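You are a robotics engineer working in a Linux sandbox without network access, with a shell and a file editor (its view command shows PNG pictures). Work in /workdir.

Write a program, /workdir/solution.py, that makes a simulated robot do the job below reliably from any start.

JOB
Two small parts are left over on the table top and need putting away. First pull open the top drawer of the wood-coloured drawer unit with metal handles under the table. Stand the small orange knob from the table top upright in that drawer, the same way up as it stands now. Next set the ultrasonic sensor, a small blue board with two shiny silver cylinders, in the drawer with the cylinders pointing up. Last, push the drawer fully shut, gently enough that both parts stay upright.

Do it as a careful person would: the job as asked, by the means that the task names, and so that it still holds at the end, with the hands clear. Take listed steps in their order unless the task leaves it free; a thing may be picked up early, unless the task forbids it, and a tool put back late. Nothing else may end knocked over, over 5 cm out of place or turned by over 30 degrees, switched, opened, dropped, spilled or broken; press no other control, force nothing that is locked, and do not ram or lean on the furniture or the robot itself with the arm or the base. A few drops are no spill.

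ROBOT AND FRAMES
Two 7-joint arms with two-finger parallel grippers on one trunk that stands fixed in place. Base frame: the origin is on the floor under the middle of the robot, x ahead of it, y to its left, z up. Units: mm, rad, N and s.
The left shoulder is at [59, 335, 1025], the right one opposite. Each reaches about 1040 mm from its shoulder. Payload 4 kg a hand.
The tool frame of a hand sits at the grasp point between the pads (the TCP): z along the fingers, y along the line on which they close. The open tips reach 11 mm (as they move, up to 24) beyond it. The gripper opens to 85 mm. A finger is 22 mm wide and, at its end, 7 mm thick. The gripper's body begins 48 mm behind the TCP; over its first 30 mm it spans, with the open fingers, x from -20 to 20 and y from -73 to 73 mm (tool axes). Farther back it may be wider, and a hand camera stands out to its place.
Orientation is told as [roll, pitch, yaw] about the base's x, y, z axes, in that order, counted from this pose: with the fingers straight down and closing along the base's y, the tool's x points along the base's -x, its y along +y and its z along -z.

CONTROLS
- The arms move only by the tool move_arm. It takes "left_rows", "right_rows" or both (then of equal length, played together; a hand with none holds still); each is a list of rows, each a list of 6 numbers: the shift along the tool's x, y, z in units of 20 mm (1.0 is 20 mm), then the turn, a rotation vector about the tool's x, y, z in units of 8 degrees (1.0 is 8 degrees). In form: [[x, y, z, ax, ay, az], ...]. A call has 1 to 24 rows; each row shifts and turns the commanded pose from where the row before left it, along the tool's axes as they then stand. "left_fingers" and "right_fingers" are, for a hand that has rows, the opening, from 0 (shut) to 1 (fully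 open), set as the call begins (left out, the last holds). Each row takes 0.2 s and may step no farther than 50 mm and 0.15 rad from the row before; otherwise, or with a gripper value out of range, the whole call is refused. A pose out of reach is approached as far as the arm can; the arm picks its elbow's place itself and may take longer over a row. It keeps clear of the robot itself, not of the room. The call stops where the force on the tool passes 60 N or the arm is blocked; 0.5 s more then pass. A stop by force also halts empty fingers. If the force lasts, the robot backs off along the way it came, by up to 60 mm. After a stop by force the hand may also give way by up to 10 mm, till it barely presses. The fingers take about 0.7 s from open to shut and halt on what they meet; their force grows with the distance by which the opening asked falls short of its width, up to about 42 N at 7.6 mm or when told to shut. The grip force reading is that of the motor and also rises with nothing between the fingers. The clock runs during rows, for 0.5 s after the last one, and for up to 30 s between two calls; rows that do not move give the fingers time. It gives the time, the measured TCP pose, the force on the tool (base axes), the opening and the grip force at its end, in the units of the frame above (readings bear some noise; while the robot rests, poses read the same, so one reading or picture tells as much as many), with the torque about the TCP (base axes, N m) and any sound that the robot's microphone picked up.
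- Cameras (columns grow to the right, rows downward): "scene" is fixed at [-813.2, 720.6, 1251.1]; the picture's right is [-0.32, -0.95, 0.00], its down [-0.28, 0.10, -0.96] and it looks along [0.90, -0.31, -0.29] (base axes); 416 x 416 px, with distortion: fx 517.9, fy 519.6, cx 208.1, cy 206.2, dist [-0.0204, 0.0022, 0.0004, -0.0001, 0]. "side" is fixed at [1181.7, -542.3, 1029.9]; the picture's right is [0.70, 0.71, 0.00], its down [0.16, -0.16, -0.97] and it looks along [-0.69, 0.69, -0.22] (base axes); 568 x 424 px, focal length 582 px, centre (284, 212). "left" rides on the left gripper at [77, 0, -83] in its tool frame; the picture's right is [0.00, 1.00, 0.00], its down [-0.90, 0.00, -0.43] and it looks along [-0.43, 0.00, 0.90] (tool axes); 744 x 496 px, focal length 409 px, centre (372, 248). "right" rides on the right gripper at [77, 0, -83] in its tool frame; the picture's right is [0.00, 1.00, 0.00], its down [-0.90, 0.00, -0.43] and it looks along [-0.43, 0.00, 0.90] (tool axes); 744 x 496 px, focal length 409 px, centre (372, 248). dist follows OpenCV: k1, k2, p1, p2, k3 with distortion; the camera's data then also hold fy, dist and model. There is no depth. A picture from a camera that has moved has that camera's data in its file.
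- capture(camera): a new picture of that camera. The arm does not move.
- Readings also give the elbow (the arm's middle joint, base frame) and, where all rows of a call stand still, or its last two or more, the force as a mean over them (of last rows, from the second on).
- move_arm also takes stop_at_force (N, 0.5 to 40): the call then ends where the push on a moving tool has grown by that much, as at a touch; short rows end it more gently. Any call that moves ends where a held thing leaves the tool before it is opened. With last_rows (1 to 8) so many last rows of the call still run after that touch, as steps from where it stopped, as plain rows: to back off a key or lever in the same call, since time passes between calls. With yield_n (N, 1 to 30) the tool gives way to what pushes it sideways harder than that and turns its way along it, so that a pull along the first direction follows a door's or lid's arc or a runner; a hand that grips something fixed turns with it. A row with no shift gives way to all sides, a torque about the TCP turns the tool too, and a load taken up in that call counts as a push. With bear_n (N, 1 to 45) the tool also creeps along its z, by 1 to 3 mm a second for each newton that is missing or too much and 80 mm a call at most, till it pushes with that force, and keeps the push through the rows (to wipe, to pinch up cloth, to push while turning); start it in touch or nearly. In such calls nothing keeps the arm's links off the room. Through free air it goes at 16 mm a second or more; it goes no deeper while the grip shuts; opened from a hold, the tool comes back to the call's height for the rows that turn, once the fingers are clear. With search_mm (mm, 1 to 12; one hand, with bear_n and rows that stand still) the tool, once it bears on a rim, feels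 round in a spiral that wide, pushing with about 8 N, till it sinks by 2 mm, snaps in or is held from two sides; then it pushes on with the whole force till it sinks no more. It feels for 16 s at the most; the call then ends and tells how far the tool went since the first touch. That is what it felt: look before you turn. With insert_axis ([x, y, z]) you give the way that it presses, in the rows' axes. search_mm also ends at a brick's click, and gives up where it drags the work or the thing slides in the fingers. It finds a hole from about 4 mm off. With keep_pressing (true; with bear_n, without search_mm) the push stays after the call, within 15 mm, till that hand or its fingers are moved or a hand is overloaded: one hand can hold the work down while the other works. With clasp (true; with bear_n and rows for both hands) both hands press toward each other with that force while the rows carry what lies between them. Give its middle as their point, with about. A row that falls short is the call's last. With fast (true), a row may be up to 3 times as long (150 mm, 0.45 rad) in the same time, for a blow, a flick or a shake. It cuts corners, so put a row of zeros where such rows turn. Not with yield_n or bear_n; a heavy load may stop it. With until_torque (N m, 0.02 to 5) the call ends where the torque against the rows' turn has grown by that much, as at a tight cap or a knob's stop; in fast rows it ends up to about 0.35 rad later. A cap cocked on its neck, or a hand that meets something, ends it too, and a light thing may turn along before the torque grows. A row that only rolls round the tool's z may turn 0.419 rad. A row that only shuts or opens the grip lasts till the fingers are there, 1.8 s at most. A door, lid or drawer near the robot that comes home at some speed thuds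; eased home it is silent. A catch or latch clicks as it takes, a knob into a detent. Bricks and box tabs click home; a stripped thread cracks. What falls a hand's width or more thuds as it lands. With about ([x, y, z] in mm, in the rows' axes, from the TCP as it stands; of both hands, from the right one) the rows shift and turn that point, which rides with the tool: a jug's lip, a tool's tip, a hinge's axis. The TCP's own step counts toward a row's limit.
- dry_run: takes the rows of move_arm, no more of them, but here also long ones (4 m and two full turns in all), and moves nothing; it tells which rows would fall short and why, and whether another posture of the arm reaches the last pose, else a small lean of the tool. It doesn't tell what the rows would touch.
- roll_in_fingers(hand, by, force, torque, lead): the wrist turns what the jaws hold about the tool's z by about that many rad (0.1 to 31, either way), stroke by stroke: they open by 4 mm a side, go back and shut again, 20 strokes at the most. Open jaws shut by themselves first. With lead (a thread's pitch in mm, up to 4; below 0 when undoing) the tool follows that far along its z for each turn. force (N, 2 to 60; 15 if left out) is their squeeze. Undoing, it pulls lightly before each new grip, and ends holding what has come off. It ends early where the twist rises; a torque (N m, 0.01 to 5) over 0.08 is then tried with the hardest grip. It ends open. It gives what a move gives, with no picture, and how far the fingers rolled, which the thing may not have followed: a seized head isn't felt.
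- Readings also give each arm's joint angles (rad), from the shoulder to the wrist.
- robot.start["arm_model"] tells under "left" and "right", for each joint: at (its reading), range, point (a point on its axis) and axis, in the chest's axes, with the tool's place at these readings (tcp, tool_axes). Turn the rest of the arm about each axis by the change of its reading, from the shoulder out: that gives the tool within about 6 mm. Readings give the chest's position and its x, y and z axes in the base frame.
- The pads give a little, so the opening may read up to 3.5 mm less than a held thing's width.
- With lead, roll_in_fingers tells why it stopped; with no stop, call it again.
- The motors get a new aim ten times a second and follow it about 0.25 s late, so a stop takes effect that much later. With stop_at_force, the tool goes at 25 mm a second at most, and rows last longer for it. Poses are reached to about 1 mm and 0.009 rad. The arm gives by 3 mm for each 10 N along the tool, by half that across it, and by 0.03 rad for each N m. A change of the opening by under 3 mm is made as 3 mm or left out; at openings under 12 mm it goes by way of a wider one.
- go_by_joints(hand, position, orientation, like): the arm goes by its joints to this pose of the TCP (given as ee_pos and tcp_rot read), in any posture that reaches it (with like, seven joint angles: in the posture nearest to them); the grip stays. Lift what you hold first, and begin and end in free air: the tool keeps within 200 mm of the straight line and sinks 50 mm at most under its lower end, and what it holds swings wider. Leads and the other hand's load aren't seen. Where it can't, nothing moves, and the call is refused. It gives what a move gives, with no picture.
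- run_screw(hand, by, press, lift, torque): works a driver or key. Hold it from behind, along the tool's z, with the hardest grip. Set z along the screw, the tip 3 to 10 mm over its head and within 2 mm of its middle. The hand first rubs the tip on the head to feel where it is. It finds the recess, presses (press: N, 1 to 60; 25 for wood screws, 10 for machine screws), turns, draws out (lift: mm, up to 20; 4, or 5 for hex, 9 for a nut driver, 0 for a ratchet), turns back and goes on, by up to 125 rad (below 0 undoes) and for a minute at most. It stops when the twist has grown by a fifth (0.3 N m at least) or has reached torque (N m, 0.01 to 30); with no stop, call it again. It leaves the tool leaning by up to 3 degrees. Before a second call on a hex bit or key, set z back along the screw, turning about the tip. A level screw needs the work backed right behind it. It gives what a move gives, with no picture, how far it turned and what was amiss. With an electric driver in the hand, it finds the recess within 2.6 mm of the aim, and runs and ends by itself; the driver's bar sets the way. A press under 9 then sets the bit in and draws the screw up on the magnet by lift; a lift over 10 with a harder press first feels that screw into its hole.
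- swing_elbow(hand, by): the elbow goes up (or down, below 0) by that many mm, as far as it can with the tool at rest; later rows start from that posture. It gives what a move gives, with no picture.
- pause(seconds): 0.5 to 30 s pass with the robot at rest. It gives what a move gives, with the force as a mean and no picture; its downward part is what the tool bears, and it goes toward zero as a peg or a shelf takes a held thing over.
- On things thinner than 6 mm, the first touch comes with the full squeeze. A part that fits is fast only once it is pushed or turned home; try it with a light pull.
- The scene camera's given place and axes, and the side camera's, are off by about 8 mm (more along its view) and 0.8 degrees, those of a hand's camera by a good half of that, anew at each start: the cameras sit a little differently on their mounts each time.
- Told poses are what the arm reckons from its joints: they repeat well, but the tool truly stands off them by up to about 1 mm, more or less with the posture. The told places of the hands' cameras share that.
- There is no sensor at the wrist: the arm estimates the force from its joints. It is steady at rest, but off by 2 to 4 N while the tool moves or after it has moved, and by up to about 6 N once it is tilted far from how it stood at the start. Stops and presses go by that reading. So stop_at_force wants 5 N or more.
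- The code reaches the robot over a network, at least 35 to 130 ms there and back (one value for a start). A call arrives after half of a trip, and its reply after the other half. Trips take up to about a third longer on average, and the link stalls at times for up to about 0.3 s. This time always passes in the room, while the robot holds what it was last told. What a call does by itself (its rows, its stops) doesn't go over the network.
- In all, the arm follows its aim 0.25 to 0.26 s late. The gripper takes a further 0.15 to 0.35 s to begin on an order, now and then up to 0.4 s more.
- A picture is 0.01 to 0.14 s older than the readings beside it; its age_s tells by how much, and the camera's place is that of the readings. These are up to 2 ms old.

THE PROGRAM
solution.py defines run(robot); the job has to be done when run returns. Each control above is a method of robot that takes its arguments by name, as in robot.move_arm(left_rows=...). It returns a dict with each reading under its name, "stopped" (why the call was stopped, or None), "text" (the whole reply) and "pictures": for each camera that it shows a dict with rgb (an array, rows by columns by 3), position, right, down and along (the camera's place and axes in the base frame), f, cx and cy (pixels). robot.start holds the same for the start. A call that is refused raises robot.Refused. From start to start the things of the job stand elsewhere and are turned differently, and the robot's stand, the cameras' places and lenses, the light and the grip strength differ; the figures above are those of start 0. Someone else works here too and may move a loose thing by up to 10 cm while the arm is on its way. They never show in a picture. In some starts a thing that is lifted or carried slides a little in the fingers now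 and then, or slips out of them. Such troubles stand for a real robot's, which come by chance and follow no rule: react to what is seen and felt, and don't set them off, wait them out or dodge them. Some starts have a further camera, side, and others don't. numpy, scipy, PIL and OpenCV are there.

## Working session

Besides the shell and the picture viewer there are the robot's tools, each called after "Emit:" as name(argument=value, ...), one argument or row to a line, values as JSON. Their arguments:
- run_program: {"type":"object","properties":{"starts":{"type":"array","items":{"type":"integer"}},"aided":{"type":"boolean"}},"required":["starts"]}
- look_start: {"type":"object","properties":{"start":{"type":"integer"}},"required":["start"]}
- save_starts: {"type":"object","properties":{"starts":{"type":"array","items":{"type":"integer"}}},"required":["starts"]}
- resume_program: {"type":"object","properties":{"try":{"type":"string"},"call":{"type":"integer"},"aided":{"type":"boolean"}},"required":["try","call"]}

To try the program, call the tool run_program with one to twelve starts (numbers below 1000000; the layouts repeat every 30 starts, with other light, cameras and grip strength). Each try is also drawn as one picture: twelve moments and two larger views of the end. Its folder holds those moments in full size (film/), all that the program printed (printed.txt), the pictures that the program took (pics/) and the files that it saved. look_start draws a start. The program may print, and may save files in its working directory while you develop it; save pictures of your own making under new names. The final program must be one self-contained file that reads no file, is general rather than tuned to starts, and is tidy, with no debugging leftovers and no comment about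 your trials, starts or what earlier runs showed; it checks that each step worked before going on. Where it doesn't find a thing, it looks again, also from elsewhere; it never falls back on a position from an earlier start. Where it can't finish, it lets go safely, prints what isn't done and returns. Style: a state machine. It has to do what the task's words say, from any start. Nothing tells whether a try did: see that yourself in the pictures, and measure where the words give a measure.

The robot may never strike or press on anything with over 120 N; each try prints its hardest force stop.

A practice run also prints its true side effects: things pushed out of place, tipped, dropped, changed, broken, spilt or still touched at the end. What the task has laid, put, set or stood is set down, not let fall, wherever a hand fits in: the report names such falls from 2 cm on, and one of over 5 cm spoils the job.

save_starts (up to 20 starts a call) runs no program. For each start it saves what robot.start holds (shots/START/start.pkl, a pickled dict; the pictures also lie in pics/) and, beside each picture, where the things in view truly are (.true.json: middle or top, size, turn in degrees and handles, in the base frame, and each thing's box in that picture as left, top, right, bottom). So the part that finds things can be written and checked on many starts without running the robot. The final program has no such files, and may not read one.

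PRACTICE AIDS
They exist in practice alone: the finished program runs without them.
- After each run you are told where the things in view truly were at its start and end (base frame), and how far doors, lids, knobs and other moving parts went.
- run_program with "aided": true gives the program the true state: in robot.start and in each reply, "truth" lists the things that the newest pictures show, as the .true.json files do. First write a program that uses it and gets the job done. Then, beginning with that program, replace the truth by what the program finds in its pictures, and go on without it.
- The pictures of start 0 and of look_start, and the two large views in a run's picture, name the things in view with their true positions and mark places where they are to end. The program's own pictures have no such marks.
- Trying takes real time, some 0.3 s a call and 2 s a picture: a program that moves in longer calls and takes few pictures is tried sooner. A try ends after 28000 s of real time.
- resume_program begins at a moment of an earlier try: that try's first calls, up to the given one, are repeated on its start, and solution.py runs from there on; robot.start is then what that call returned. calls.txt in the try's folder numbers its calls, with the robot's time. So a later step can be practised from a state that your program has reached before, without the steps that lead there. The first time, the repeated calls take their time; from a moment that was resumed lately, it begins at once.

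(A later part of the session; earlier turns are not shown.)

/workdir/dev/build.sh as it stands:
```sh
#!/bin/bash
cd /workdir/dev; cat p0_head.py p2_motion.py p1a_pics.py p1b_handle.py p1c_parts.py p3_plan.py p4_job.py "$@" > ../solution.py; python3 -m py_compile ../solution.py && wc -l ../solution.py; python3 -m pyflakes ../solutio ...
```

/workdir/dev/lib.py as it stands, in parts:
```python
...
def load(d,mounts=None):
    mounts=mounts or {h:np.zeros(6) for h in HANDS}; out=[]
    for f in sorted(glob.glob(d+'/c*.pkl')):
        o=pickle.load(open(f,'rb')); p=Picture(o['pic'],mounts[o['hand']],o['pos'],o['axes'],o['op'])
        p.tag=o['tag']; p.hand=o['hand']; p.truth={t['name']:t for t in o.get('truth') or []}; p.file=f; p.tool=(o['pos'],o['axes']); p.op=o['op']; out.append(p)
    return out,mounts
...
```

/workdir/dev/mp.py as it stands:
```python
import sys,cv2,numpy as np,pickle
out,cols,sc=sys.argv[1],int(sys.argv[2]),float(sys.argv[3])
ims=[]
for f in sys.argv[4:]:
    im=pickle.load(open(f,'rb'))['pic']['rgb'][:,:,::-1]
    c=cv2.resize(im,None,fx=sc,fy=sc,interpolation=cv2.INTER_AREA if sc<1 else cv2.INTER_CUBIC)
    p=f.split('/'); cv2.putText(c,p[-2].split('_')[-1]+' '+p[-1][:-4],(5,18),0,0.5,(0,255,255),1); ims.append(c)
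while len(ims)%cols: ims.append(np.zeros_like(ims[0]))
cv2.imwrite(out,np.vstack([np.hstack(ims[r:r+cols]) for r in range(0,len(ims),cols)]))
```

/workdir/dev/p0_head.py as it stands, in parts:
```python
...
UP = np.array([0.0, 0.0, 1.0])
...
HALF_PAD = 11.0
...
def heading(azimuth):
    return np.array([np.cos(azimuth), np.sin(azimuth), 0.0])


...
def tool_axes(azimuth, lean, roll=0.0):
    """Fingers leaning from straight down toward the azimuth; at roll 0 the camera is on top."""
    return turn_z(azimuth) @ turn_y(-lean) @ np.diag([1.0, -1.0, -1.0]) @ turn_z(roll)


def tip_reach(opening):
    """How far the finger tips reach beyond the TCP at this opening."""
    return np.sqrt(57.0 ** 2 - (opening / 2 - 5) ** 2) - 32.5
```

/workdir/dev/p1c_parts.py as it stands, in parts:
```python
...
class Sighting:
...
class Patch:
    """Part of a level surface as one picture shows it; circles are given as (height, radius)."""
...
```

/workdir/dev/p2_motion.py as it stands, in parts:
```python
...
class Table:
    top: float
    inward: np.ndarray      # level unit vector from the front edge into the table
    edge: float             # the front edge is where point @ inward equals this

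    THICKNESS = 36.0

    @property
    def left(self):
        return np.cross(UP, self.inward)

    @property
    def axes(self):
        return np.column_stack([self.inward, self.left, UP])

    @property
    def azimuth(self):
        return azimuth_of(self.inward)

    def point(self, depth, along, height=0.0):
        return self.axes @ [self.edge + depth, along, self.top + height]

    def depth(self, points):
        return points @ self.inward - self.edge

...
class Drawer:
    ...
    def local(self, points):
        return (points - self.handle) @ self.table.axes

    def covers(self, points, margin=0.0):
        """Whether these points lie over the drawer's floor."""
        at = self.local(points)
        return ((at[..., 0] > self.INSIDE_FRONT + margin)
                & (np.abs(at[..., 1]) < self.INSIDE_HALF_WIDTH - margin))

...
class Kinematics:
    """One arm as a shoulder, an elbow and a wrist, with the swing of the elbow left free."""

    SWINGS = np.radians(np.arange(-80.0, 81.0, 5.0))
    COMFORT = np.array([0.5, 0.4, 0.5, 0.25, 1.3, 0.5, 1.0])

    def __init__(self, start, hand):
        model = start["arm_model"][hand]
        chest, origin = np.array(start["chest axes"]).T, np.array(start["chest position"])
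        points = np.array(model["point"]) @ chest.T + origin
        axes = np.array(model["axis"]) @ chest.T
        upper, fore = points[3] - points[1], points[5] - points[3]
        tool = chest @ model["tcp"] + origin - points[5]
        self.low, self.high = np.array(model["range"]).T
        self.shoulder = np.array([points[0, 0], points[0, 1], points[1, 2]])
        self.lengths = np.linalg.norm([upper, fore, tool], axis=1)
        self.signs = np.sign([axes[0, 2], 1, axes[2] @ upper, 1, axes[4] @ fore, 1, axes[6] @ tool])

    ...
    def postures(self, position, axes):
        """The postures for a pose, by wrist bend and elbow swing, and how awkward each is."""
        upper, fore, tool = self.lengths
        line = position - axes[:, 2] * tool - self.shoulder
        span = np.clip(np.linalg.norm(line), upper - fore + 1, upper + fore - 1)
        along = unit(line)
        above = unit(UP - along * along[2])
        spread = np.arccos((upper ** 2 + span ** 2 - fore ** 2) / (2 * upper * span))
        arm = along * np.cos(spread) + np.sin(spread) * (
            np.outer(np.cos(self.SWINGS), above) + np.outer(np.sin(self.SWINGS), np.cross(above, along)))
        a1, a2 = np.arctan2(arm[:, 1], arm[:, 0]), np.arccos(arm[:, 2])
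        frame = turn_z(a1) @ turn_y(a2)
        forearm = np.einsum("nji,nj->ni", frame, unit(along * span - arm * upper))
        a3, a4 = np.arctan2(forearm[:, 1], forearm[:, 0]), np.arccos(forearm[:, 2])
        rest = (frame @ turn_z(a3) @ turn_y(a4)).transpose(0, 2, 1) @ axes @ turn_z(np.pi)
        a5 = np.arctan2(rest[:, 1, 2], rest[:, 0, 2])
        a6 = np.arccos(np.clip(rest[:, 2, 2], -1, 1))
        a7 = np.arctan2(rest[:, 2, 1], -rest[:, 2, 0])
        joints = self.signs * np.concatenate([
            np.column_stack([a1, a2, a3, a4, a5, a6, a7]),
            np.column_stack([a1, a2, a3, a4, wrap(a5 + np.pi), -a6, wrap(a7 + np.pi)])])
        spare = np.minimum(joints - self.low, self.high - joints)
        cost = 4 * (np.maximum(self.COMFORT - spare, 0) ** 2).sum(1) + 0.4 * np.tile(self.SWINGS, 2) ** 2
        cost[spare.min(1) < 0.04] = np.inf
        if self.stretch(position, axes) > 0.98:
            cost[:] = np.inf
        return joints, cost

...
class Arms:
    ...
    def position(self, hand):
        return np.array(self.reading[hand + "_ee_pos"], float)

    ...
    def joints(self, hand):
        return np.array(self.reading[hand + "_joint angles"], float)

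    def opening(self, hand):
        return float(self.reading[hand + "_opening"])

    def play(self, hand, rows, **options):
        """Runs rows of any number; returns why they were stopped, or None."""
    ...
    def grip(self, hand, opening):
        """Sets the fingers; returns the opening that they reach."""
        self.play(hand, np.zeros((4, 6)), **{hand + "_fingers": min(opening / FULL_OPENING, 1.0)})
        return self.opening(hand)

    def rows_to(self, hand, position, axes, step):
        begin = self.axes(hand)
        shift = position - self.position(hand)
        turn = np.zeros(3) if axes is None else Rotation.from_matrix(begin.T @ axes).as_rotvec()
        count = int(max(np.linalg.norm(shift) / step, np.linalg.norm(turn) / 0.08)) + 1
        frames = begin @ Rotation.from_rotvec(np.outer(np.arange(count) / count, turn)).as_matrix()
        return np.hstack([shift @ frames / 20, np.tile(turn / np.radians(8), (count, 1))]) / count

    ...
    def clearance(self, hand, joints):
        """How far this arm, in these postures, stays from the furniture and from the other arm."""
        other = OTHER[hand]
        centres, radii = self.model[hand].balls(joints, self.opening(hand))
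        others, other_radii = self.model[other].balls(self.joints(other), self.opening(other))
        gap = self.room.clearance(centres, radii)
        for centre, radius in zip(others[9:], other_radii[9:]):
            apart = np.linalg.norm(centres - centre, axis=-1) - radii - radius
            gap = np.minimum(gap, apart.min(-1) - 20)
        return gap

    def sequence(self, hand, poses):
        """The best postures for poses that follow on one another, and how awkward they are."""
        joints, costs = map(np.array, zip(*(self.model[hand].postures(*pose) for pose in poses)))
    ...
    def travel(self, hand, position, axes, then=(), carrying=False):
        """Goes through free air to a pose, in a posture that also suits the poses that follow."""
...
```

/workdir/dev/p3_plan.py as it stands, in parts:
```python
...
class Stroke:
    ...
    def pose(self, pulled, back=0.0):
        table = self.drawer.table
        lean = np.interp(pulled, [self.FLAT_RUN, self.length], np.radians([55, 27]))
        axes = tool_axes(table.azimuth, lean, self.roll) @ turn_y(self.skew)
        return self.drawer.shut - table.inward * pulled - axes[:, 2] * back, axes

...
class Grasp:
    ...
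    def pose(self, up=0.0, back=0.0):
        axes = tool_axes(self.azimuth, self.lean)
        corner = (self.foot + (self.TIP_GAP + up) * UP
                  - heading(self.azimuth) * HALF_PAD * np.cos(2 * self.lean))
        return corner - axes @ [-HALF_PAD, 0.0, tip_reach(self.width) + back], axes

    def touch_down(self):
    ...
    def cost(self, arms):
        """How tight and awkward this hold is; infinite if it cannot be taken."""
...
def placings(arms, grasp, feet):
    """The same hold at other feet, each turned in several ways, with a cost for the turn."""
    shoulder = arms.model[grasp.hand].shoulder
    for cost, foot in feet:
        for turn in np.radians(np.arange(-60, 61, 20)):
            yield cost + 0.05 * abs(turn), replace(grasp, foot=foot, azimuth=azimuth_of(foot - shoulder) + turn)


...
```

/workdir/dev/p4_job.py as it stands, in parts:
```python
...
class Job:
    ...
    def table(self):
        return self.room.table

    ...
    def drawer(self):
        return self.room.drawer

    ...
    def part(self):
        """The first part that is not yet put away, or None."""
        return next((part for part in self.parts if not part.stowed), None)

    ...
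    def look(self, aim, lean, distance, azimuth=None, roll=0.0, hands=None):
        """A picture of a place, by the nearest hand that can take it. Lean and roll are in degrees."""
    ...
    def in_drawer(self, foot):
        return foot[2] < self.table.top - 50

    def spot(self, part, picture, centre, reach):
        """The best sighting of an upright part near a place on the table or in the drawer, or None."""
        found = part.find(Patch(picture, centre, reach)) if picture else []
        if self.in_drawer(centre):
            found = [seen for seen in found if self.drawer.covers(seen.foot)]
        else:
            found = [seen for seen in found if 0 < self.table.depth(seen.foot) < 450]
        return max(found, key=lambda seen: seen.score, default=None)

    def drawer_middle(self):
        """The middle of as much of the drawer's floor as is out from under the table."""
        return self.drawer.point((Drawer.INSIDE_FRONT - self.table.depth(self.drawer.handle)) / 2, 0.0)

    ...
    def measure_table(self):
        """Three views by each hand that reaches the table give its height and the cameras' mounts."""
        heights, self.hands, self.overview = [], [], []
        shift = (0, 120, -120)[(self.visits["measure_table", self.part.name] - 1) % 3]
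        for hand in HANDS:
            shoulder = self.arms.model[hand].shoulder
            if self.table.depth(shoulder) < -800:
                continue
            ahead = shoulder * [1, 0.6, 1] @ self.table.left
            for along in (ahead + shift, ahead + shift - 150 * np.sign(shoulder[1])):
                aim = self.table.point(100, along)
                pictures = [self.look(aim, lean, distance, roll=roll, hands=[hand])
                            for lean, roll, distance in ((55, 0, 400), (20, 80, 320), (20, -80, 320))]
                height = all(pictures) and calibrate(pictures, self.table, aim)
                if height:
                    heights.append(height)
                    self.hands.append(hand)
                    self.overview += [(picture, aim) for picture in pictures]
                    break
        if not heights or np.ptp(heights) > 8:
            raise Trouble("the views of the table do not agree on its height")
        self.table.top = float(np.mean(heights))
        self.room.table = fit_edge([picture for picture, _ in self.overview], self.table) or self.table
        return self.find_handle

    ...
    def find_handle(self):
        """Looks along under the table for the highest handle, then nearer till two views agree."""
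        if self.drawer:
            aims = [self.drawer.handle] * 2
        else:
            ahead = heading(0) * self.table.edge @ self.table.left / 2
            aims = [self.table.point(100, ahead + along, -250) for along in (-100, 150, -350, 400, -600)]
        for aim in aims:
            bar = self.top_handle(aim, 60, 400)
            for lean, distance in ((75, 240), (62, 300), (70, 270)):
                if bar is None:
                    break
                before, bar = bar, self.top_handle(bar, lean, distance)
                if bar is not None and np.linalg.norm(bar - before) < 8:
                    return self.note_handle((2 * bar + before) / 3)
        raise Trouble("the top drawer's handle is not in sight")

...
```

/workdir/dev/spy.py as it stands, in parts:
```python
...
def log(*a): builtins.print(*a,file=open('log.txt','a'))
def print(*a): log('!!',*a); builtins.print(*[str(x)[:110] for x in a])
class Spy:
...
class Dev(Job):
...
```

Emit:
run_program(
  starts=[6,7],
  aided=true,
)

```text
start 6: the program ran to its end; ended at 272 s after 118 calls; force stops 0; side effects: none; picture: runs/009_start6/film.png
truly, at the start (base frame, mm): top pedestal drawer middle [1003.0, -170.0, 503.0], slid to 0.0 (shut 0.0, open 455.0); spare knob middle [860.0, -103.0, 767.0], turned 125.0 degrees; ultrasonic sensor middle [861.0, -212.0, 768.0], turned 124.0 degrees; sponge middle [760.0, -460.0, 776.0]; pliers middle [818.0, -318.0, 768.0], turned -20.0 degrees; kitchen scale tare button middle [854.0, -505.0, 779.0], slid to -0.0 (shut 0.0, open 2.0)
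truly, at the end (base frame, mm): top pedestal drawer middle [664.0, -170.0, 503.0], slid to 338.3 (shut 0.0, open 455.0); spare knob middle [860.0, -103.0, 767.0], turned 125.0 degrees; top pedestal drawer inside top [725.0, -170.0, 490.0], turned -90.0 degrees; ultrasonic sensor middle [861.0, -212.0, 768.0], turned 124.0 degrees
truly, parts that move: top pedestal drawer slides from 0 (shut) to 455 (open) mm: 0 at the start, 0 to 338.3 on the way, 338.3 at the end; kitchen scale tare button slides from 0 (shut) to 2 (open) mm: -0 at the start, -0 to -0 on the way, -0 at the end; test key slides from 0 (shut) to 3 (open) mm: -0 at the start, -0 to -0 on the way, -0 at the end; sprung contact slides from 0 (shut) to 3 (open) mm: 0 at the start, 0 to 0 on the way, 0 at the end; servo dial turns from -120 (shut) to 120 (open) degrees: -120 at the start, -120 to -120 on the way, -120 at the end; solder wire turns from 0 (shut) to 70 (open) degrees: 0 at the start, 0 to 0 on the way, 0 at the end; solder wire turns from 0 (shut) to 70 (open) degrees: 0 at the start, 0 to 0 on the way, 0 at the end; middle pedestal drawer slides from 0 (shut) to 455 (open) mm: 0 at the start, 0 to 0 on the way, 0 at the end
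take_part: the fingers did not come down on the bare surface
take_part: the fingers did not come down on the bare surface
take_part: the fingers did not come down on the bare surface
take_part: the fingers did not come down on the bare surface
take_part: the fingers did not come down on the bare surface
take_part: the fingers did not come down on the bare surface
take_part: the fingers did not come down on the bare surface
take_part: the fingers did not come down on the bare surface
Not done: putting the knob away, putting the sensor away, shutting the drawer.

start 7: the program ran to its end; ended at 281 s after 116 calls; force stops 0; side effects: none; picture: runs/009_start7/film.png
truly, at the start (base frame, mm): top pedestal drawer middle [971.0, 236.0, 503.0], slid to 0.0 (shut 0.0, open 455.0); spare knob middle [707.0, 303.0, 767.0], turned -159.0 degrees; ultrasonic sensor middle [661.0, 108.0, 768.0], turned -26.0 degrees; wire offcut middle [757.0, 429.0, 775.0], turned -59.0 degrees; test key middle [636.0, 574.0, 783.0], slid to -0.0 (shut 0.0, open 3.0); sprung contact middle [592.0, 610.0, 789.0], slid to 0.0 (shut 0.0, open 3.0); wire offcut middle [767.0, 435.0, 775.0], turned -47.0 degrees; steel parts dish middle [767.0, 435.0, 781.0], turned -45.0 degrees
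truly, at the end (base frame, mm): top pedestal drawer middle [732.0, -3.0, 503.0], slid to 337.2 (shut 0.0, open 455.0); spare knob middle [707.0, 303.0, 767.0], turned -159.0 degrees; top pedestal drawer inside top [775.0, 40.0, 490.0], turned -45.0 degrees; ultrasonic sensor middle [661.0, 108.0, 768.0], turned -26.0 degrees; battery lead middle [451.0, 731.0, 762.0]; ribbon end middle [534.0, 707.0, 763.0], turned to -0.0 degrees (shut 0.0, open 75.0); 9 volt battery middle [412.0, 799.0, 768.0], turned -45.0 degrees; AA battery middle [382.0, 824.0, 767.0], turned 45.0 degrees; AA battery middle [372.0, 834.0, 767.0], turned 45.0 degrees; AA battery middle [362.0, 844.0, 767.0], turned 45.0 degrees; cell tester middle [631.0, 606.0, 776.0], turned -45.0 degrees; AA battery middle [352.0, 854.0, 767.0], turned 45.0 degrees; servo middle [524.0, 821.0, 766.0], turned -45.0 degrees; motor shield middle [425.0, 900.0, 770.0], turned -45.0 degrees; battery holder middle [311.0, 895.0, 767.0], turned -45.0 degrees; cross screwdriver middle [710.0, 562.0, 775.0], turned 41.0 degrees
truly, parts that move: top pedestal drawer slides from 0 (shut) to 455 (open) mm: 0 at the start, 0 to 337.2 on the way, 337.2 at the end; test key slides from 0 (shut) to 3 (open) mm: -0 at the start, -0 to -0 on the way, -0 at the end; sprung contact slides from 0 (shut) to 3 (open) mm: 0 at the start, 0 to 0 on the way, 0 at the end; ribbon end turns from 0 (shut) to 75 (open) degrees: -0 at the start, -0 to -0 on the way, -0 at the end; ribbon end turns from 0 (shut) to 75 (open) degrees: -0 at the start, -0 to -0 on the way, -0 at the end; ribbon span turns from 0 (shut) to 75 (open) degrees: -0.7 at the start, -0.7 to -0.7 on the way, -0.7 at the end; ribbon span turns from 0 (shut) to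 75 (open) degrees: -0.8 at the start, -0.8 to -0.8 on the way, -0.8 at the end; contact spring slides from 0 (shut) to 7 (open) mm: 0 at the start, 0 to 0 on the way, 0 at the end
measure_table: it found no way there; nothing moved
take_part: the fingers did not come down on the bare surface
take_part: the fingers did not come down on the bare surface
approach_part: the knob is not seen where it was
approach_part: the knob is not seen where it was
approach_part: the knob is not seen where it was
approach_part: the knob is not seen where it was
approach_part: the knob is not seen where it was
approach_part: the knob is not seen where it was
Not done: putting the knob away, putting the sensor away, shutting the drawer.
```

```bash
cd /workdir && grep -n -m1 -A32 "STATE find_part" runs/009_start6/log.txt | cut -c1-190; grep -E "STATE (find_h|open)|bar" runs/009_start6/log.txt;  echo; head -22 runs/009_start7/log.txt | cut -c1-260; grep -A12 -m3 "STATE approach" runs/009_start7/log.txt | tail -12 | cut -c1-170
```

```text
38:STATE find_part 
39-   spot knob [779. 190. 750.] ([869.5, -116.1, 750.0], 0.64, 0)
40-   spot knob [779. 190. 750.] None
41-   spot knob [779. 190. 750.] None
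42-   spot knob [ 775. -206.  750.] ([870.5, -98.5, 750.0], 0.53, 0)
43-   spot knob [ 775. -206.  750.] ([866.5, -92.5, 750.0], 0.62, 0)
44-   spot knob [ 775. -206.  750.] ([868.5, -103.5, 750.0], 0.64, 0)
45-   28 go r 97.9 [285.0, 289.4, 820.3] F [0.7, 0.5, -0.3] op 30.0 0.0 q [0.58, 0.98, -0.7, 1.73, -0.24, -0.0, -0.91] dq 0.03  
46-   29 go r 101.5 [838.0, -125.2, 911.9] F [0.7, 0.6, 1.1] op 30.0 0.1 q [0.25, 1.04, -0.01, 0.68, 0.0, 0.99, 0.0] dq 0.01  
47-   30 mo r 103.5 [838.5, -123.9, 912.5] F [0.3, 0.4, 0.7] op 69.9 0.1 q [0.25, 1.04, -0.01, 0.67, 0.01, 0.99, 0.0] dq   
48-   pic 8
49-   spot knob [ 870. -116.  750.] ([860.0, -102.6, 750.0], 0.71, 0)
50-   cpu 3.7
51-STATE approach_part ('right', [860.0, -103.0, 750.0], 16, 25, 20.0, 'gap', 34)
52-   32 go r 105.2 [808.1, -117.4, 880.2] F [1.3, 0.4, 1.5] op 69.9 0.0 q [0.27, 0.98, -0.02, 0.92, 0.01, 0.81, -0.01] dq 0.02  
53-   33 mo r 107.1 [808.2, -117.3, 879.4] F [1.3, -0.9, 0.6] op 42.0 0.0 q [0.27, 0.98, -0.02, 0.91, 0.02, 0.82, -0.0] dq   
54-   pic 9
55-   spot knob [ 860. -103.  750.] ([861.5, -103.1, 750.0], 0.62, 0)
56-   35 mo r 109.0 [851.0, -106.5, 806.3] F [-0.6, 0.5, 0.2] op 42.0 0.0 q [0.27, 1.19, -0.01, 0.7, 0.01, 0.82, -0.01] dq   
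57-   pic 10
58-   spot knob [ 862. -103.  750.] ([858.5, -103.6, 750.0], 0.63, 0)
59-   cpu 0.1
60-STATE take_part 
61-   37 mo r 112.6 [850.8, -106.8, 784.8] F [1.0, 0.9, 1.7] op 42.0 0.1 q [0.27, 1.22, -0.01, 0.7, 0.01, 0.79, 0.0] dq  stopped in row 15 (right hand): the force on the tool changed by as m
62-   cpu 0.0
63-!! take_part: the fingers did not come down on the bare surface
64-STATE recover 
65-   38 mo r 114.2 [821.6, -114.6, 847.5] F [1.2, 1.0, 0.2] op 42.0 0.0 q [0.27, 1.05, -0.02, 0.87, 0.01, 0.78, 0.0] dq   
66-   cpu 0.0
67-STATE find_part 
68-   39 go r 115.5 [827.3, -112.2, 912.3] F [-0.2, -0.3, -0.2] op 42.0 0.1 q [0.27, 1.01, -0.02, 0.74, 0.01, 0.96, 0.0] dq 0.02  
69-   40 mo r 117.2 [827.4, -112.2, 912.3] F [-0.2, -0.3, -0.1] op 69.9 0.0 q [0.27, 1.01, -0.02, 0.74, 0.01, 0.96, 0.0] dq   
70-   pic 11
STATE find_handle (760.4, 0.05, np.float64(670.7), ['left', 'right'])
   bar [ 763.3 -171.8  515.8]
   bar [ 763.  -170.1  516.7]
STATE open_drawer ('right', 2, 0, 340, array([ 763.1, -170.7,  516.4]))
!! take_part: the fingers did not come down on the bare surface
!! take_part: the fingers did not come down on the bare surface
!! take_part: the fingers did not come down on the bare surface
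!! take_part: the fingers did not come down on the bare surface
!! take_part: the fingers did not come down on the bare surface
!! take_part: the fingers did not come down on the bare surface
!! take_part: the fingers did not come down on the bare surface
!! take_part: the fingers did not come down on the bare surface

STATE find_table 
   cpu 0.3
STATE measure_table 
   1 go r 8.1 [366.3, -588.3, 1044.5] F [-0.9, 1.3, -0.8] op 85.0 0.1 q [-0.66, 0.09, 0.04, 1.79, -0.0, 1.06, 0.01] dq 0.04  
   2 go l 10.5 [132.4, 0.2, 1023.8] F [-1.9, -0.1, -0.5] op 85.0 0.0 q [0.3, 0.38, -1.04, 1.74, -0.02, 1.3, 2.56] dq 0.04  
   REFUSED go_by_joints it found no way there; nothing moved [-184.50964279380418, 206.27974013011485, 1050.8283700273273] [0.8406236295948011, 0.4077715634959502, -1.5864579535457417, 1.9783427623959124, -0.24567099942464604, 1.2484201525890548, 2.26867022106
   REFUSED go_by_joints it found no way there; nothing moved [-66.3851058458943, 48.85935163336566, 1032.472532890206] [0.5728118147974005, 0.3933857817479751, -1.3122289767728708, 1.8576713811979562, -0.13433549971232303, 1.2762100762945274, 2.414335110533463
   cpu 0.0
!! measure_table: it found no way there; nothing moved
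STATE recover 
   cpu 0.0
STATE measure_table 
   3 go l 14.5 [-179.0, 328.5, 1072.2] F [-3.2, -3.6, -2.5] op 85.0 0.0 q [0.99, 0.49, -1.77, 2.05, -0.27, 1.25, 2.13] dq 0.08  
   4 go l 17.4 [150.8, 508.5, 1066.6] F [-1.0, 2.3, -2.0] op 85.0 0.0 q [1.54, 0.54, -2.54, 2.4, -0.55, 1.24, 1.75] dq 0.12  
   pic 0
   6 go l 21.6 [-96.5, 438.7, 977.1] F [-0.8, -1.8, -1.1] op 85.0 0.1 q [1.63, 0.49, -1.26, 2.38, -0.39, 1.05, 1.61] dq 0.05  
   7 go l 25.3 [-35.6, 212.9, 862.2] F [0.0, -1.9, -2.3] op 85.0 0.2 q [1.58, 0.36, -0.13, 2.4, -0.3, 0.88, 1.48] dq 0.06  
   8 go l 29.1 [242.3, 218.2, 877.0] F [-2.0, -1.2, -1.9] op 85.0 0.0 q [1.62, 0.2, 1.08, 2.42, -0.1, 0.7, 1.28] dq 0.09  
   9 go l 33.5 [290.0, 508.6, 947.0] F [-0.7, -0.4, -1.9] op 85.0 0.0 q [1.7, 0.2, 2.49, 2.42, -0.18, 0.55, 1.44] dq 0.19  
   pic 1
   11 go l 39.9 [198.2, 585.8, 947.2] F [-0.1, -0.1, -1.8] op 85.0 0.1 q [1.0, 0.22, 2.46, 2.42, -0.56, 0.66, -0.41] dq 0.2  
   pic 2
   64 go l 178.3 [683.3, 350.5, 879.5] F [-1.6, 2.8, -2.5] op 70.3 0.0 q [-0.26, 0.82, -0.04, 1.27, -0.47, 1.0, 1.56] dq 0.04  
   65 mo l 180.1 [683.2, 350.4, 879.4] F [-2.4, 2.9, -2.5] op 42.3 0.0 q [-0.26, 0.81, -0.04, 1.28, -0.47, 0.99, 1.57] dq   
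   pic 15
   spot knob [708. 303. 750.] ([707.1, 301.6, 750.0], 0.65, 0)
   67 mo l 182.1 [700.8, 312.2, 804.9] F [-0.4, 3.1, -0.4] op 42.3 0.0 q [-0.19, 0.94, -0.05, 1.28, -0.51, 0.86, 1.58] dq   
   pic 16
   spot knob [707. 302. 750.] None
   cpu 0.1
!! approach_part: the knob is not seen where it was
STATE recover 
   69 mo l 183.8 [687.5, 339.7, 869.1] F [-1.7, 4.2, -1.0] op 42.3 0.1 q [-0.24, 0.83, -0.04, 1.27, -0.48, 0.98, 1.56] dq   
   cpu 0.0
```

```bash
cd /workdir/dev && python3 - <<'E'
s=open('p4_job.py').read()
s=s.replace("""            ahead = shoulder * [1, 0.6, 1] @ self.table.left
            for along in (ahead + shift, ahead + shift - 150 * np.sign(shoulder[1])):
                aim = self.table.point(100, along)
""","""            along, away = shoulder @ self.table.left, 100 - self.table.depth(shoulder)
            inboard = np.sign(self.table.ahead - along)
            along += inboard * np.sqrt(max(650 ** 2 - away ** 2, 130 ** 2))
            for further in (shift, shift + 150):
                aim = self.table.point(100, along + inboard * further)
""")
s=s.replace("""        found = part.find(Patch(picture, centre, reach)) if picture else []
        if self.in_drawer(centre):
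            found = [seen for seen in found if self.drawer.covers(seen.foot)]
        else:
            found = [seen for seen in found if 0 < self.table.depth(seen.foot) < 450]
""","""        if not picture:
            return None
        if self.in_drawer(centre):
            found = [seen for seen in part.find(Patch(picture, centre, reach)) if self.drawer.covers(seen.foot)]
        else:
            patch = Patch(picture, np.append(centre[:2], self.table.top), reach)
            found = [seen for seen in part.find(patch) if 0 < self.table.depth(seen.foot) < 450]
""")
s=s.replace("""            ahead = heading(0) * self.table.edge @ self.table.left / 2
            aims = [self.table.point(100, ahead + along, -250) for along in (-100, 150, -350, 400, -600)]
""","""            aims = [self.table.point(100, self.table.ahead / 3 + along, -250)
                    for along in (-100, -350, 150, -600, 400)]
""")
open('p4_job.py','w').write(s)
s=open('p2_motion.py').read()
s=s.replace('''    def point(self, depth, along, height=0.0):''','''    @property
    def ahead(self):
        """How far along the edge the place straight ahead of the robot is."""
        return self.edge / self.inward[0] * self.left[0]

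    def point(self, depth, along, height=0.0):''')
s=s.replace('''            gap = np.minimum(gap, apart.min(-1) - 20)
''','''            gap = np.minimum(gap, apart.min(-1) - 20)
        for model, below in product(self.model.values(), (0, 100, 200)):
            apart = np.linalg.norm(centres - model.shoulder + below * UP, axis=-1) - radii - 80
            gap = np.minimum(gap, apart[..., :-8].min(-1))
''').replace("stays from the furniture and from the other arm","stays from the furniture and the rest of the robot")
s=s.replace("COMFORT = np.array([0.5, 0.4, 0.5, 0.25, 1.3, 0.5, 1.0])","COMFORT = np.array([0.5, 0.4, 1.3, 0.25, 1.3, 0.5, 1.0])")
open('p2_motion.py','w').write(s)
import pickle,numpy as np
print(np.round(pickle.load(open('../shots/0/start.pkl','rb'))['arm_model']['left']['range'],2).tolist())
E
./build.sh spy.py
```

```text
[[-3.05, 3.05], [-2.2, 2.2], [-3.05, 3.05], [0.03, 2.53], [-3.05, 3.05], [-2.04, 2.04], [-3.05, 3.05]]
1337 ../solution.py
```

Emit:
run_program(
  starts=[6,7],
  aided=true,
)

```text
start 6: the program ran to its end; ended at 241 s after 96 calls; force stops 0; side effects: range sensor tipped; picture: runs/010_start6/film.png
truly, at the start (base frame, mm): top pedestal drawer middle [1003.0, -170.0, 503.0], slid to 0.0 (shut 0.0, open 455.0); spare knob middle [860.0, -103.0, 767.0], turned 125.0 degrees; ultrasonic sensor middle [861.0, -212.0, 768.0], turned 124.0 degrees; sponge middle [760.0, -460.0, 776.0]; pliers middle [818.0, -318.0, 768.0], turned -20.0 degrees; kitchen scale tare button middle [854.0, -505.0, 779.0], slid to -0.0 (shut 0.0, open 2.0)
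truly, at the end (base frame, mm): top pedestal drawer middle [666.0, -170.0, 503.0], slid to 337.0 (shut 0.0, open 455.0); spare knob middle [604.0, -121.0, 498.0], turned 171.0 degrees; top pedestal drawer inside top [726.0, -170.0, 490.0], turned -90.0 degrees; ultrasonic sensor middle [550.0, -182.0, 504.0], turned -138.0 degrees
truly, parts that move: top pedestal drawer slides from 0 (shut) to 455 (open) mm: 0 at the start, 0 to 337 on the way, 337 at the end; kitchen scale tare button slides from 0 (shut) to 2 (open) mm: -0 at the start, -0 to -0 on the way, -0 at the end; test key slides from 0 (shut) to 3 (open) mm: -0 at the start, -0 to -0 on the way, -0 at the end; sprung contact slides from 0 (shut) to 3 (open) mm: 0 at the start, 0 to 0 on the way, 0 at the end; servo dial turns from -120 (shut) to 120 (open) degrees: -120 at the start, -120 to -120 on the way, -120 at the end; solder wire turns from 0 (shut) to 70 (open) degrees: 0 at the start, 0 to 0 on the way, 0 at the end; solder wire turns from 0 (shut) to 70 (open) degrees: 0 at the start, 0 to 0 on the way, 0 at the end; solder wire turns from 0 (shut) to 70 (open) degrees: 0 at the start, 0 to 0 on the way, 0 at the end
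carry_part: stopped (right hand): the held thing left the tool; the commanded pose is now the measured one
The sensor is nowhere to be seen.
Not done: putting the sensor away, shutting the drawer.

start 7: the program ran to its end; ended at 285 s after 107 calls; force stops 0; side effects: none; picture: runs/010_start7/film.png
truly, at the start (base frame, mm): top pedestal drawer middle [971.0, 236.0, 503.0], slid to 0.0 (shut 0.0, open 455.0); spare knob middle [707.0, 303.0, 767.0], turned -159.0 degrees; ultrasonic sensor middle [661.0, 108.0, 768.0], turned -26.0 degrees; wire offcut middle [757.0, 429.0, 775.0], turned -59.0 degrees; test key middle [636.0, 574.0, 783.0], slid to -0.0 (shut 0.0, open 3.0); sprung contact middle [592.0, 610.0, 789.0], slid to 0.0 (shut 0.0, open 3.0); wire offcut middle [767.0, 435.0, 775.0], turned -47.0 degrees; steel parts dish middle [767.0, 435.0, 781.0], turned -45.0 degrees
truly, at the end (base frame, mm): top pedestal drawer middle [971.0, 236.0, 503.0], slid to -0.0 (shut 0.0, open 455.0); spare knob middle [963.0, 155.0, 498.0], turned -172.0 degrees; ultrasonic sensor middle [900.0, 241.0, 498.0], turned 99.0 degrees; battery lead middle [451.0, 731.0, 762.0]; ribbon end middle [534.0, 707.0, 763.0], turned to -0.0 degrees (shut 0.0, open 75.0); 9 volt battery middle [412.0, 799.0, 768.0], turned -45.0 degrees; AA battery middle [382.0, 824.0, 767.0], turned 45.0 degrees; AA battery middle [372.0, 834.0, 767.0], turned 45.0 degrees; AA battery middle [362.0, 844.0, 767.0], turned 45.0 degrees; cell tester middle [631.0, 606.0, 776.0], turned -45.0 degrees; AA battery middle [352.0, 854.0, 767.0], turned 45.0 degrees; servo middle [524.0, 821.0, 766.0], turned -45.0 degrees; motor shield middle [425.0, 900.0,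 770.0], turned -45.0 degrees; battery holder middle [311.0, 895.0, 767.0], turned -45.0 degrees; cross screwdriver middle [710.0, 562.0, 775.0], turned 41.0 degrees; gear motor middle [582.0, 858.0, 771.0], turned -48.0 degrees
truly, parts that move: top pedestal drawer slides from 0 (shut) to 455 (open) mm: 0 at the start, 0 to 338.6 on the way, -0 at the end; test key slides from 0 (shut) to 3 (open) mm: -0 at the start, -0 to -0 on the way, -0 at the end; sprung contact slides from 0 (shut) to 3 (open) mm: 0 at the start, 0 to 0 on the way, 0 at the end; speed dial turns from -120 (shut) to 120 (open) degrees: -120 at the start, -120 to -120 on the way, -120 at the end; servo dial turns from -120 (shut) to 120 (open) degrees: -120 at the start, -120 to -120 on the way, -120 at the end; fan rotor turns from 0 (shut) to 360 (open) degrees: 0 at the start, 0 to 0 on the way, 0 at the end; solder wire turns from 0 (shut) to 70 (open) degrees: 0 at the start, 0 to 0 on the way, 0 at the end; fume fan switch turns from 11 (shut) to -11 (open) degrees: 11 at the start, 11 to 11 on the way, 11 at the end
carry_part: stopped (left hand): the held thing left the tool; the commanded pose is now the measured one
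The job is done.
```

```bash
cd /workdir && grep -B12 -A9 '!! carry' runs/010_start6/log.txt | cut -c1-175 | grep -v cpu; echo; grep -B5 -A12 '!! carry' runs/010_start7/log.txt | cut -c1-175 | grep -v cpu; python3 dev/mp.py view/a.jpg 3 0.66 $(ls runs/010_start6/c*.pkl | tail -13 | head -6); python3 - <<'E'
import pickle,glob
o=pickle.load(open(sorted(glob.glob('/workdir/runs/010_start6/c*.pkl'))[-11],'rb')); print([t for t in o['truth'] if 'sensor' in t['name']])
E
```

```text
STATE take_part 
   57 mo r 156.1 [857.4, -221.1, 784.0] F [-0.6, -1.1, 0.9] op 48.5 0.0 q [0.04, 1.22, -0.01, 0.7, -0.29, 0.87, 0.71] dq  stopped in row 21 (right hand): the force on the tool
   58 mo r 156.9 [856.6, -218.8, 789.7] F [0.6, 0.5, -1.2] op 48.5 0.0 q [0.05, 1.21, -0.01, 0.7, -0.29, 0.87, 0.7] dq   
   59 mo r 158.9 [856.6, -218.8, 790.2] F [1.4, 0.3, 0.8] op 16.3 37.1 q [0.05, 1.21, -0.01, 0.7, -0.29, 0.87, 0.7] dq   
   60 mo r 160.4 [857.6, -219.1, 829.5] F [0.1, -0.7, -0.6] op 16.3 36.5 q [0.05, 1.17, 0.0, 0.65, -0.27, 0.96, 0.67] dq   
STATE carry_part 
   61 go r 166.6 [529.6, -292.4, 853.1] F [1.6, -1.0, 0.1] op 16.3 36.6 q [0.67, 0.51, 0.67, 2.21, -1.36, 0.19, 0.37] dq 0.02  
   REFUSED go_by_joints it found no way there; nothing moved [562.9449651250188, -174.06743992403537, 638.0154747381179] [0.3111479451253347, 1.1488261784856129, -0.3750895262
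   62 go r 168.8 [599.1, -239.5, 754.2] F [1.1, -0.1, 1.5] op 16.3 36.8 q [0.49, 0.83, 0.15, 1.94, -1.57, -0.3, 0.49] dq 0.0  
   63 go r 171.0 [568.1, -177.8, 644.7] F [0.8, -0.2, 1.4] op 0.0 29.6 q [0.33, 1.13, -0.33, 1.68, -1.76, -0.74, 0.6] dq 0.05 stopped (right hand): the held thing left the too
!! carry_part: stopped (right hand): the held thing left the tool; the commanded pose is now the measured one
STATE recover 
   64 mo r 172.3 [569.1, -177.9, 644.7] F [1.5, -0.7, 1.1] op 0.0 30.1 q [0.33, 1.14, -0.33, 1.68, -1.76, -0.74, 0.6] dq   
STATE find_part 
   65 go r 176.8 [557.6, -185.3, 640.1] F [2.5, 0.6, -0.2] op 0.0 29.7 q [0.29, 1.09, -0.22, 1.98, -0.93, -0.55, 0.39] dq 0.03  
   66 go r 179.7 [551.4, -180.6, 652.8] F [1.3, 0.6, 0.5] op 0.0 29.6 q [0.22, 1.02, -0.09, 2.04, -0.18, -0.36, 0.22] dq 0.01  
   67 mo r 181.8 [551.5, -180.5, 653.0] F [1.4, 0.5, 0.7] op 70.5 0.1 q [0.22, 1.02, -0.09, 2.04, -0.18, -0.36, 0.22] dq   
   pic 15
   spot sensor [ 582. -171.  490.] None

   46 mo l 137.4 [699.4, 302.2, 831.0] F [-0.7, 1.7, -2.4] op 19.9 29.2 q [0.03, 0.75, -0.01, 1.6, 0.02, 0.35, -0.02] dq   
STATE carry_part 
   47 go l 139.4 [717.4, 104.3, 829.3] F [-0.7, -0.1, -1.7] op 0.0 23.3 q [0.41, 0.85, 0.1, 1.37, -0.01, 0.49, -0.15] dq 0.04 stopped (left hand): the held thing left the tool
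!! carry_part: stopped (left hand): the held thing left the tool; the commanded pose is now the measured one
STATE recover 
   48 mo l 140.8 [718.2, 108.5, 829.2] F [0.3, 2.3, -1.5] op 0.0 22.8 q [0.41, 0.85, 0.1, 1.38, -0.01, 0.49, -0.16] dq   
STATE find_part 
   49 go l 142.3 [687.9, 119.1, 923.4] F [0.0, 2.0, -1.1] op 0.0 23.5 q [0.32, 0.66, -0.01, 1.42, -0.0, 0.63, 0.01] dq 0.01  
   50 mo l 144.6 [688.0, 119.0, 923.2] F [0.0, 1.6, -0.9] op 70.0 0.2 q [0.32, 0.66, -0.01, 1.42, -0.0, 0.63, 0.01] dq   
   pic 11
   spot knob [718. 108. 761.] ([737.7, 134.5, 760.8], 0.63, 0)
STATE approach_part ('left', [738.0, 134.0, 761.0], -16, 25, 20.0, 'gap', 45)
   52 go l 146.0 [685.5, 149.3, 889.4] F [-1.2, 3.0, 0.7] op 70.0 0.1 q [0.28, 0.68, 0.0, 1.52, -0.01, 0.51, 0.01] dq 0.01  
   53 mo l 148.0 [685.7, 149.2, 890.0] F [-1.4, 3.1, 0.2] op 42.0 0.1 q [0.28, 0.68, 0.0, 1.51, -0.01, 0.52, 0.01] dq   
[{'name': 'ultrasonic sensor', 'centre': [550.0, -182.0, 504.0], 'size': [28.0, 45.0, 16.0], 'yaw': -138.0, 'tilt': 101, 'foot_top_z': [488.0, 519.0]}]
```

View /workdir/view/a.jpg

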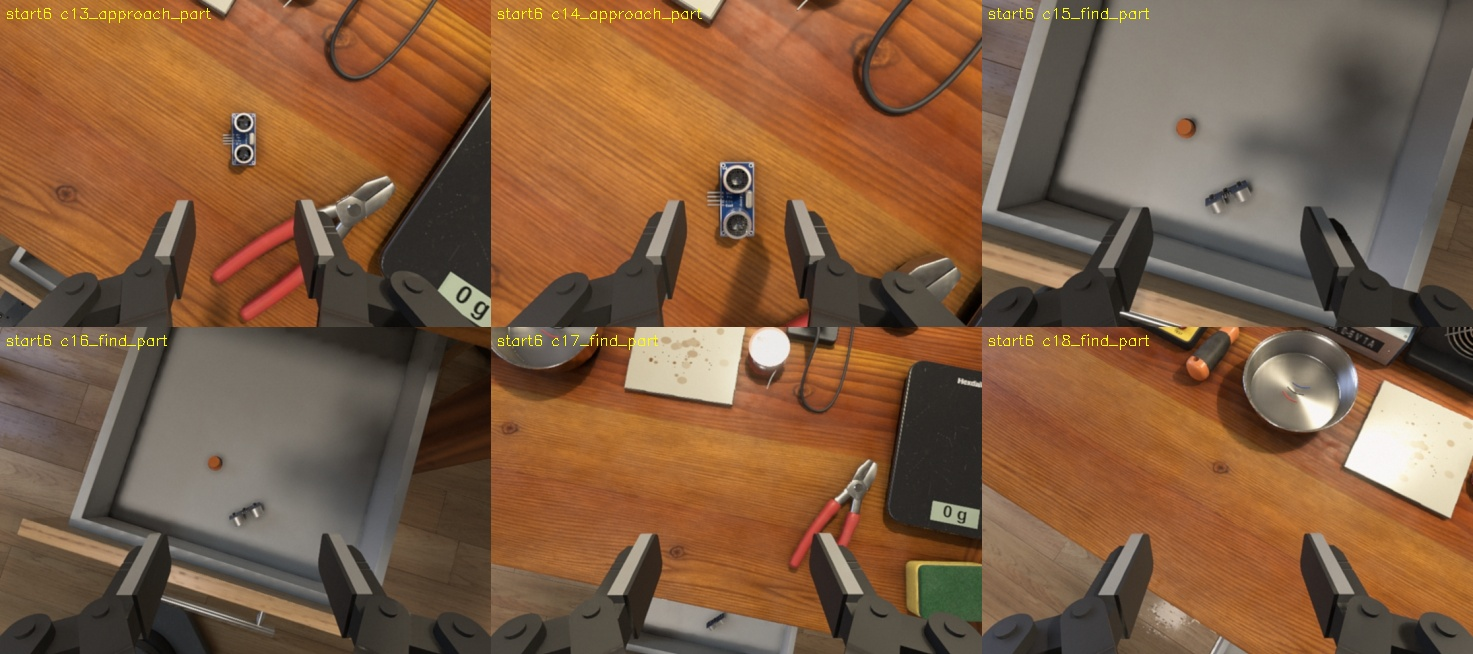

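```bash
cd /workdir/dev && python3 - <<'E'
s=open('p2_motion.py').read()
s=s.replace("""        cost[spare.min(1) < 0.04] = np.inf
""","""        cost += 0.15 * joints[:, 4] ** 2
        cost[spare.min(1) < 0.04] = np.inf
""")
open('p2_motion.py','w').write(s)
s=open('p3_plan.py').read()
s=s.replace("""        axes = tool_axes(self.azimuth, self.lean)
        corner = (self.foot + (self.TIP_GAP + up) * UP
                  - heading(self.azimuth) * HALF_PAD * np.cos(2 * self.lean))
        return corner - axes @ [-HALF_PAD, 0.0, tip_reach(self.width) + back], axes
""","""        axes, low_side = tool_axes(self.azimuth, self.lean), -np.copysign(HALF_PAD, self.lean)
        corner = (self.foot + (self.TIP_GAP + up) * UP
                  + heading(self.azimuth) * low_side * np.cos(2 * self.lean))
        return corner - axes @ [low_side, 0.0, tip_reach(self.width) + back], axes
""")
s=s.replace("0.05 * abs(turn)","0.2 * abs(turn)")
open('p3_plan.py','w').write(s)
E
cat > drop.py <<'E'
class Drop(Dev):
    drops=0
    def T(s):
        return [t for t in s.robot.truth if s.part.name in t['name']]
    def set_part_down(s):
        if s.drops>=5: s.drops=0; return Dev.set_part_down(s)
        s.drops+=1; a=s.arms; rng=a.random; part=s.part
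        h=(300,200,130,250,160)[s.drops-1]
        a.travel(s.hand,*replace(s.grasp,foot=s.drawer.point(110+(h<170)*30,0)).pose(up=h))
        v=heading(rng.uniform(0,6.28))*10-UP*4
        a.play(s.hand,a.rows_to(s.hand,a.position(s.hand)+4*v,None,11),**{s.hand+'_fingers':(a.opening(s.hand)+4)/85}); a.grip(s.hand,70)
        s.holding=False; s.tag='drop'; s.look(s.drawer_middle(),25,300); t=s.T()
        builtins.print('DROP',part.name,h,t and (s.drawer.local(np.array(t[0]['centre'])).round().tolist(),t[0]['tilt']))
        if not t or t[0]['tilt']>20:
            if t:
                c=np.array(t[0]['centre']); s.tag='tipped'
                for lean,dist,da in((25,200,0),(45,220,.6),(45,220,-.6)): s.look(c,lean,dist,s.table.azimuth+da)
            s.parts.remove(part); s.drops=0
            return s.find_part if s.part else s.finish
        part.seen=Sighting(np.append(t[0]['centre'][:2],s.drawer_middle()[2]),0); s.visits.clear()
        return s.find_part
    def shut_drawer(s): return s.finish
def run(robot):
    try: Drop(Spy(robot)).run()
    except Exception: log(traceback.format_exc()); raise
E
./build.sh spy.py drop.py
```

```text
1363 ../solution.py
```

Emit:
run_program(
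  starts=[10,12,15],
  aided=true,
)

```text
start 10: the program ran to its end; ended at 396 s after 183 calls; force stops 0; side effects: spare knob tipped; range sensor was dropped, not set down; spare knob was dropped, not set down; spare knob was let fall 18 cm into its place; ultrasonic sensor was let fall 29 cm into its place; picture: runs/011_start10/film.png
truly, at the start (base frame, mm): top pedestal drawer middle [1053.0, -120.0, 503.0], slid to 0.0 (shut 0.0, open 455.0); spare knob middle [871.0, 62.0, 767.0], turned -83.0 degrees; ultrasonic sensor middle [796.0, 114.0, 768.0], turned 100.0 degrees; sponge middle [810.0, -410.0, 776.0]; pliers middle [868.0, -268.0, 768.0], turned -20.0 degrees; kitchen scale tare button middle [904.0, -455.0, 779.0], slid to -0.0 (shut 0.0, open 2.0)
truly, at the end (base frame, mm): top pedestal drawer middle [714.0, -120.0, 503.0], slid to 338.4 (shut 0.0, open 455.0); spare knob middle [718.0, -224.0, 498.0], turned 59.0 degrees; top pedestal drawer inside top [775.0, -120.0, 490.0], turned -90.0 degrees; ultrasonic sensor middle [574.0, -240.0, 498.0], turned -8.0 degrees
truly, parts that move: top pedestal drawer slides from 0 (shut) to 455 (open) mm: 0 at the start, 0 to 338.5 on the way, 338.4 at the end; kitchen scale tare button slides from 0 (shut) to 2 (open) mm: -0 at the start, -0 to -0 on the way, -0 at the end; test key slides from 0 (shut) to 3 (open) mm: -0 at the start, -0 to -0 on the way, -0 at the end; sprung contact slides from 0 (shut) to 3 (open) mm: 0 at the start, 0 to 0 on the way, 0 at the end; servo dial turns from -120 (shut) to 120 (open) degrees: -120 at the start, -120 to -120 on the way, -120 at the end; ribbon end turns from 0 (shut) to 75 (open) degrees: -0 at the start,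 -0 to -0 on the way, -0 at the end; speed dial turns from -120 (shut) to 120 (open) degrees: -120 at the start, -120 to -120 on the way, -120 at the end; solder wire turns from 0 (shut) to 70 (open) degrees: 0 at the start, 0 to 0 on the way, 0 at the end
DROP knob 300 ([122.0, 6.0, -16.0], 0)
DROP knob 200 ([244.0, -103.0, -16.0], 180)
DROP sensor 300 ([101.0, -119.0, -16.0], 0)
take_part: the fingers did not come down on the bare surface
take_part: the fingers did not come down on the bare surface
take_part: the fingers did not come down on the bare surface
take_part: the fingers did not come down on the bare surface
take_part: the fingers did not come down on the bare surface
take_part: the fingers did not come down on the bare surface
take_part: the fingers did not come down on the bare surface
take_part: the fingers did not come down on the bare surface
Not done: putting the sensor away, shutting the drawer.

start 12: the program ran to its end; ended at 140 s after 52 calls; force stops 0; side effects: spare knob was dropped, not set down; spare knob was let fall 29 cm into its place; picture: runs/011_start12/film.png
truly, at the start (base frame, mm): top pedestal drawer middle [1053.0, -120.0, 503.0], slid to 0.0 (shut 0.0, open 455.0); spare knob middle [823.0, -182.0, 767.0], turned 48.0 degrees; ultrasonic sensor middle [770.0, 152.0, 768.0], turned 77.0 degrees; sponge middle [810.0, -410.0, 776.0]
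truly, at the end (base frame, mm): top pedestal drawer middle [714.0, -120.0, 503.0], slid to 338.6 (shut 0.0, open 455.0); spare knob middle [594.0, 32.0, 498.0], turned 136.0 degrees; top pedestal drawer inside top [774.0, -120.0, 490.0], turned -90.0 degrees; ultrasonic sensor middle [770.0, 152.0, 768.0], turned 77.0 degrees
truly, parts that move: top pedestal drawer slides from 0 (shut) to 455 (open) mm: 0 at the start, 0 to 338.6 on the way, 338.6 at the end; test key slides from 0 (shut) to 3 (open) mm: -0 at the start, -0 to -0 on the way, -0 at the end; sprung contact slides from 0 (shut) to 3 (open) mm: 0 at the start, 0 to 0 on the way, 0 at the end; kitchen scale tare button slides from 0 (shut) to 2 (open) mm: -0 at the start, -0 to -0 on the way, -0 at the end; solder wire turns from 0 (shut) to 70 (open) degrees: 0 at the start, 0 to 0 on the way, 0 at the end; solder wire turns from 0 (shut) to 70 (open) degrees: 0 at the start, 0 to 0 on the way, 0 at the end; middle pedestal drawer slides from 0 (shut) to 455 (open) mm: 0 at the start, 0 to 0 on the way, 0 at the end; fume fan switch turns from 11 (shut) to -11 (open) degrees: 11 at the start, 11 to 11 on the way, 11 at the end
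DROP knob 300 ([119.0, 153.0, -15.0], 0)
No hand can take the knob where it is.
Not done: putting the knob away, putting the sensor away, shutting the drawer.

start 15: the program ran to its end; ended at 407 s after 143 calls; force stops 0; side effects: spare knob was dropped, not set down; spare knob was let fall 28 cm into its place; picture: runs/011_start15/film.png
truly, at the start (base frame, mm): top pedestal drawer middle [953.0, -220.0, 503.0], slid to 0.0 (shut 0.0, open 455.0); spare knob middle [747.0, -201.0, 767.0], turned -10.0 degrees; ultrasonic sensor middle [644.0, -315.0, 768.0], turned 12.0 degrees; sponge middle [710.0, -510.0, 776.0]; pliers middle [768.0, -368.0, 768.0], turned -20.0 degrees; kitchen scale tare button middle [804.0, -555.0, 779.0], slid to -0.0 (shut 0.0, open 2.0); kitchen scale middle [890.0, -500.0, 769.0], turned -90.0 degrees
truly, at the end (base frame, mm): top pedestal drawer middle [612.0, -220.0, 503.0], slid to 340.2 (shut 0.0, open 455.0); spare knob middle [483.0, -242.0, 498.0], turned 43.0 degrees; top pedestal drawer inside top [673.0, -220.0, 490.0], turned -90.0 degrees; ultrasonic sensor middle [644.0, -315.0, 768.0], turned 12.0 degrees; sponge middle [710.0, -510.0, 776.0]
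truly, parts that move: top pedestal drawer slides from 0 (shut) to 455 (open) mm: 0 at the start, 0 to 340.2 on the way, 340.2 at the end; kitchen scale tare button slides from 0 (shut) to 2 (open) mm: -0 at the start, -0 to -0 on the way, -0 at the end; test key slides from 0 (shut) to 3 (open) mm: -0 at the start, -0 to -0 on the way, -0 at the end; sprung contact slides from 0 (shut) to 3 (open) mm: 0 at the start, 0 to 0 on the way, 0 at the end; ribbon end turns from 0 (shut) to 75 (open) degrees: -0 at the start, -0 to -0 on the way, -0 at the end; solder wire turns from 0 (shut) to 70 (open) degrees: 0 at the start, 0 to 0 on the way, 0 at the end; solder wire turns from 0 (shut) to 70 (open) degrees: 0 at the start, 0 to 0 on the way, 0 at the end; middle pedestal drawer slides from 0 (shut) to 455 (open) mm: 0 at the start, 0 to 0 on the way, 0 at the end
DROP knob 300 ([110.0, -21.0, -15.0], 0)
approach_part: the knob is not seen where it was
approach_part: the knob is not seen where it was
approach_part: the knob is not seen where it was
approach_part: the knob is not seen where it was
approach_part: the knob is not seen where it was
approach_part: the knob is not seen where it was
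approach_part: the knob is not seen where it was
approach_part: the knob is not seen where it was
Not done: putting the knob away, putting the sensor away, shutting the drawer.
```

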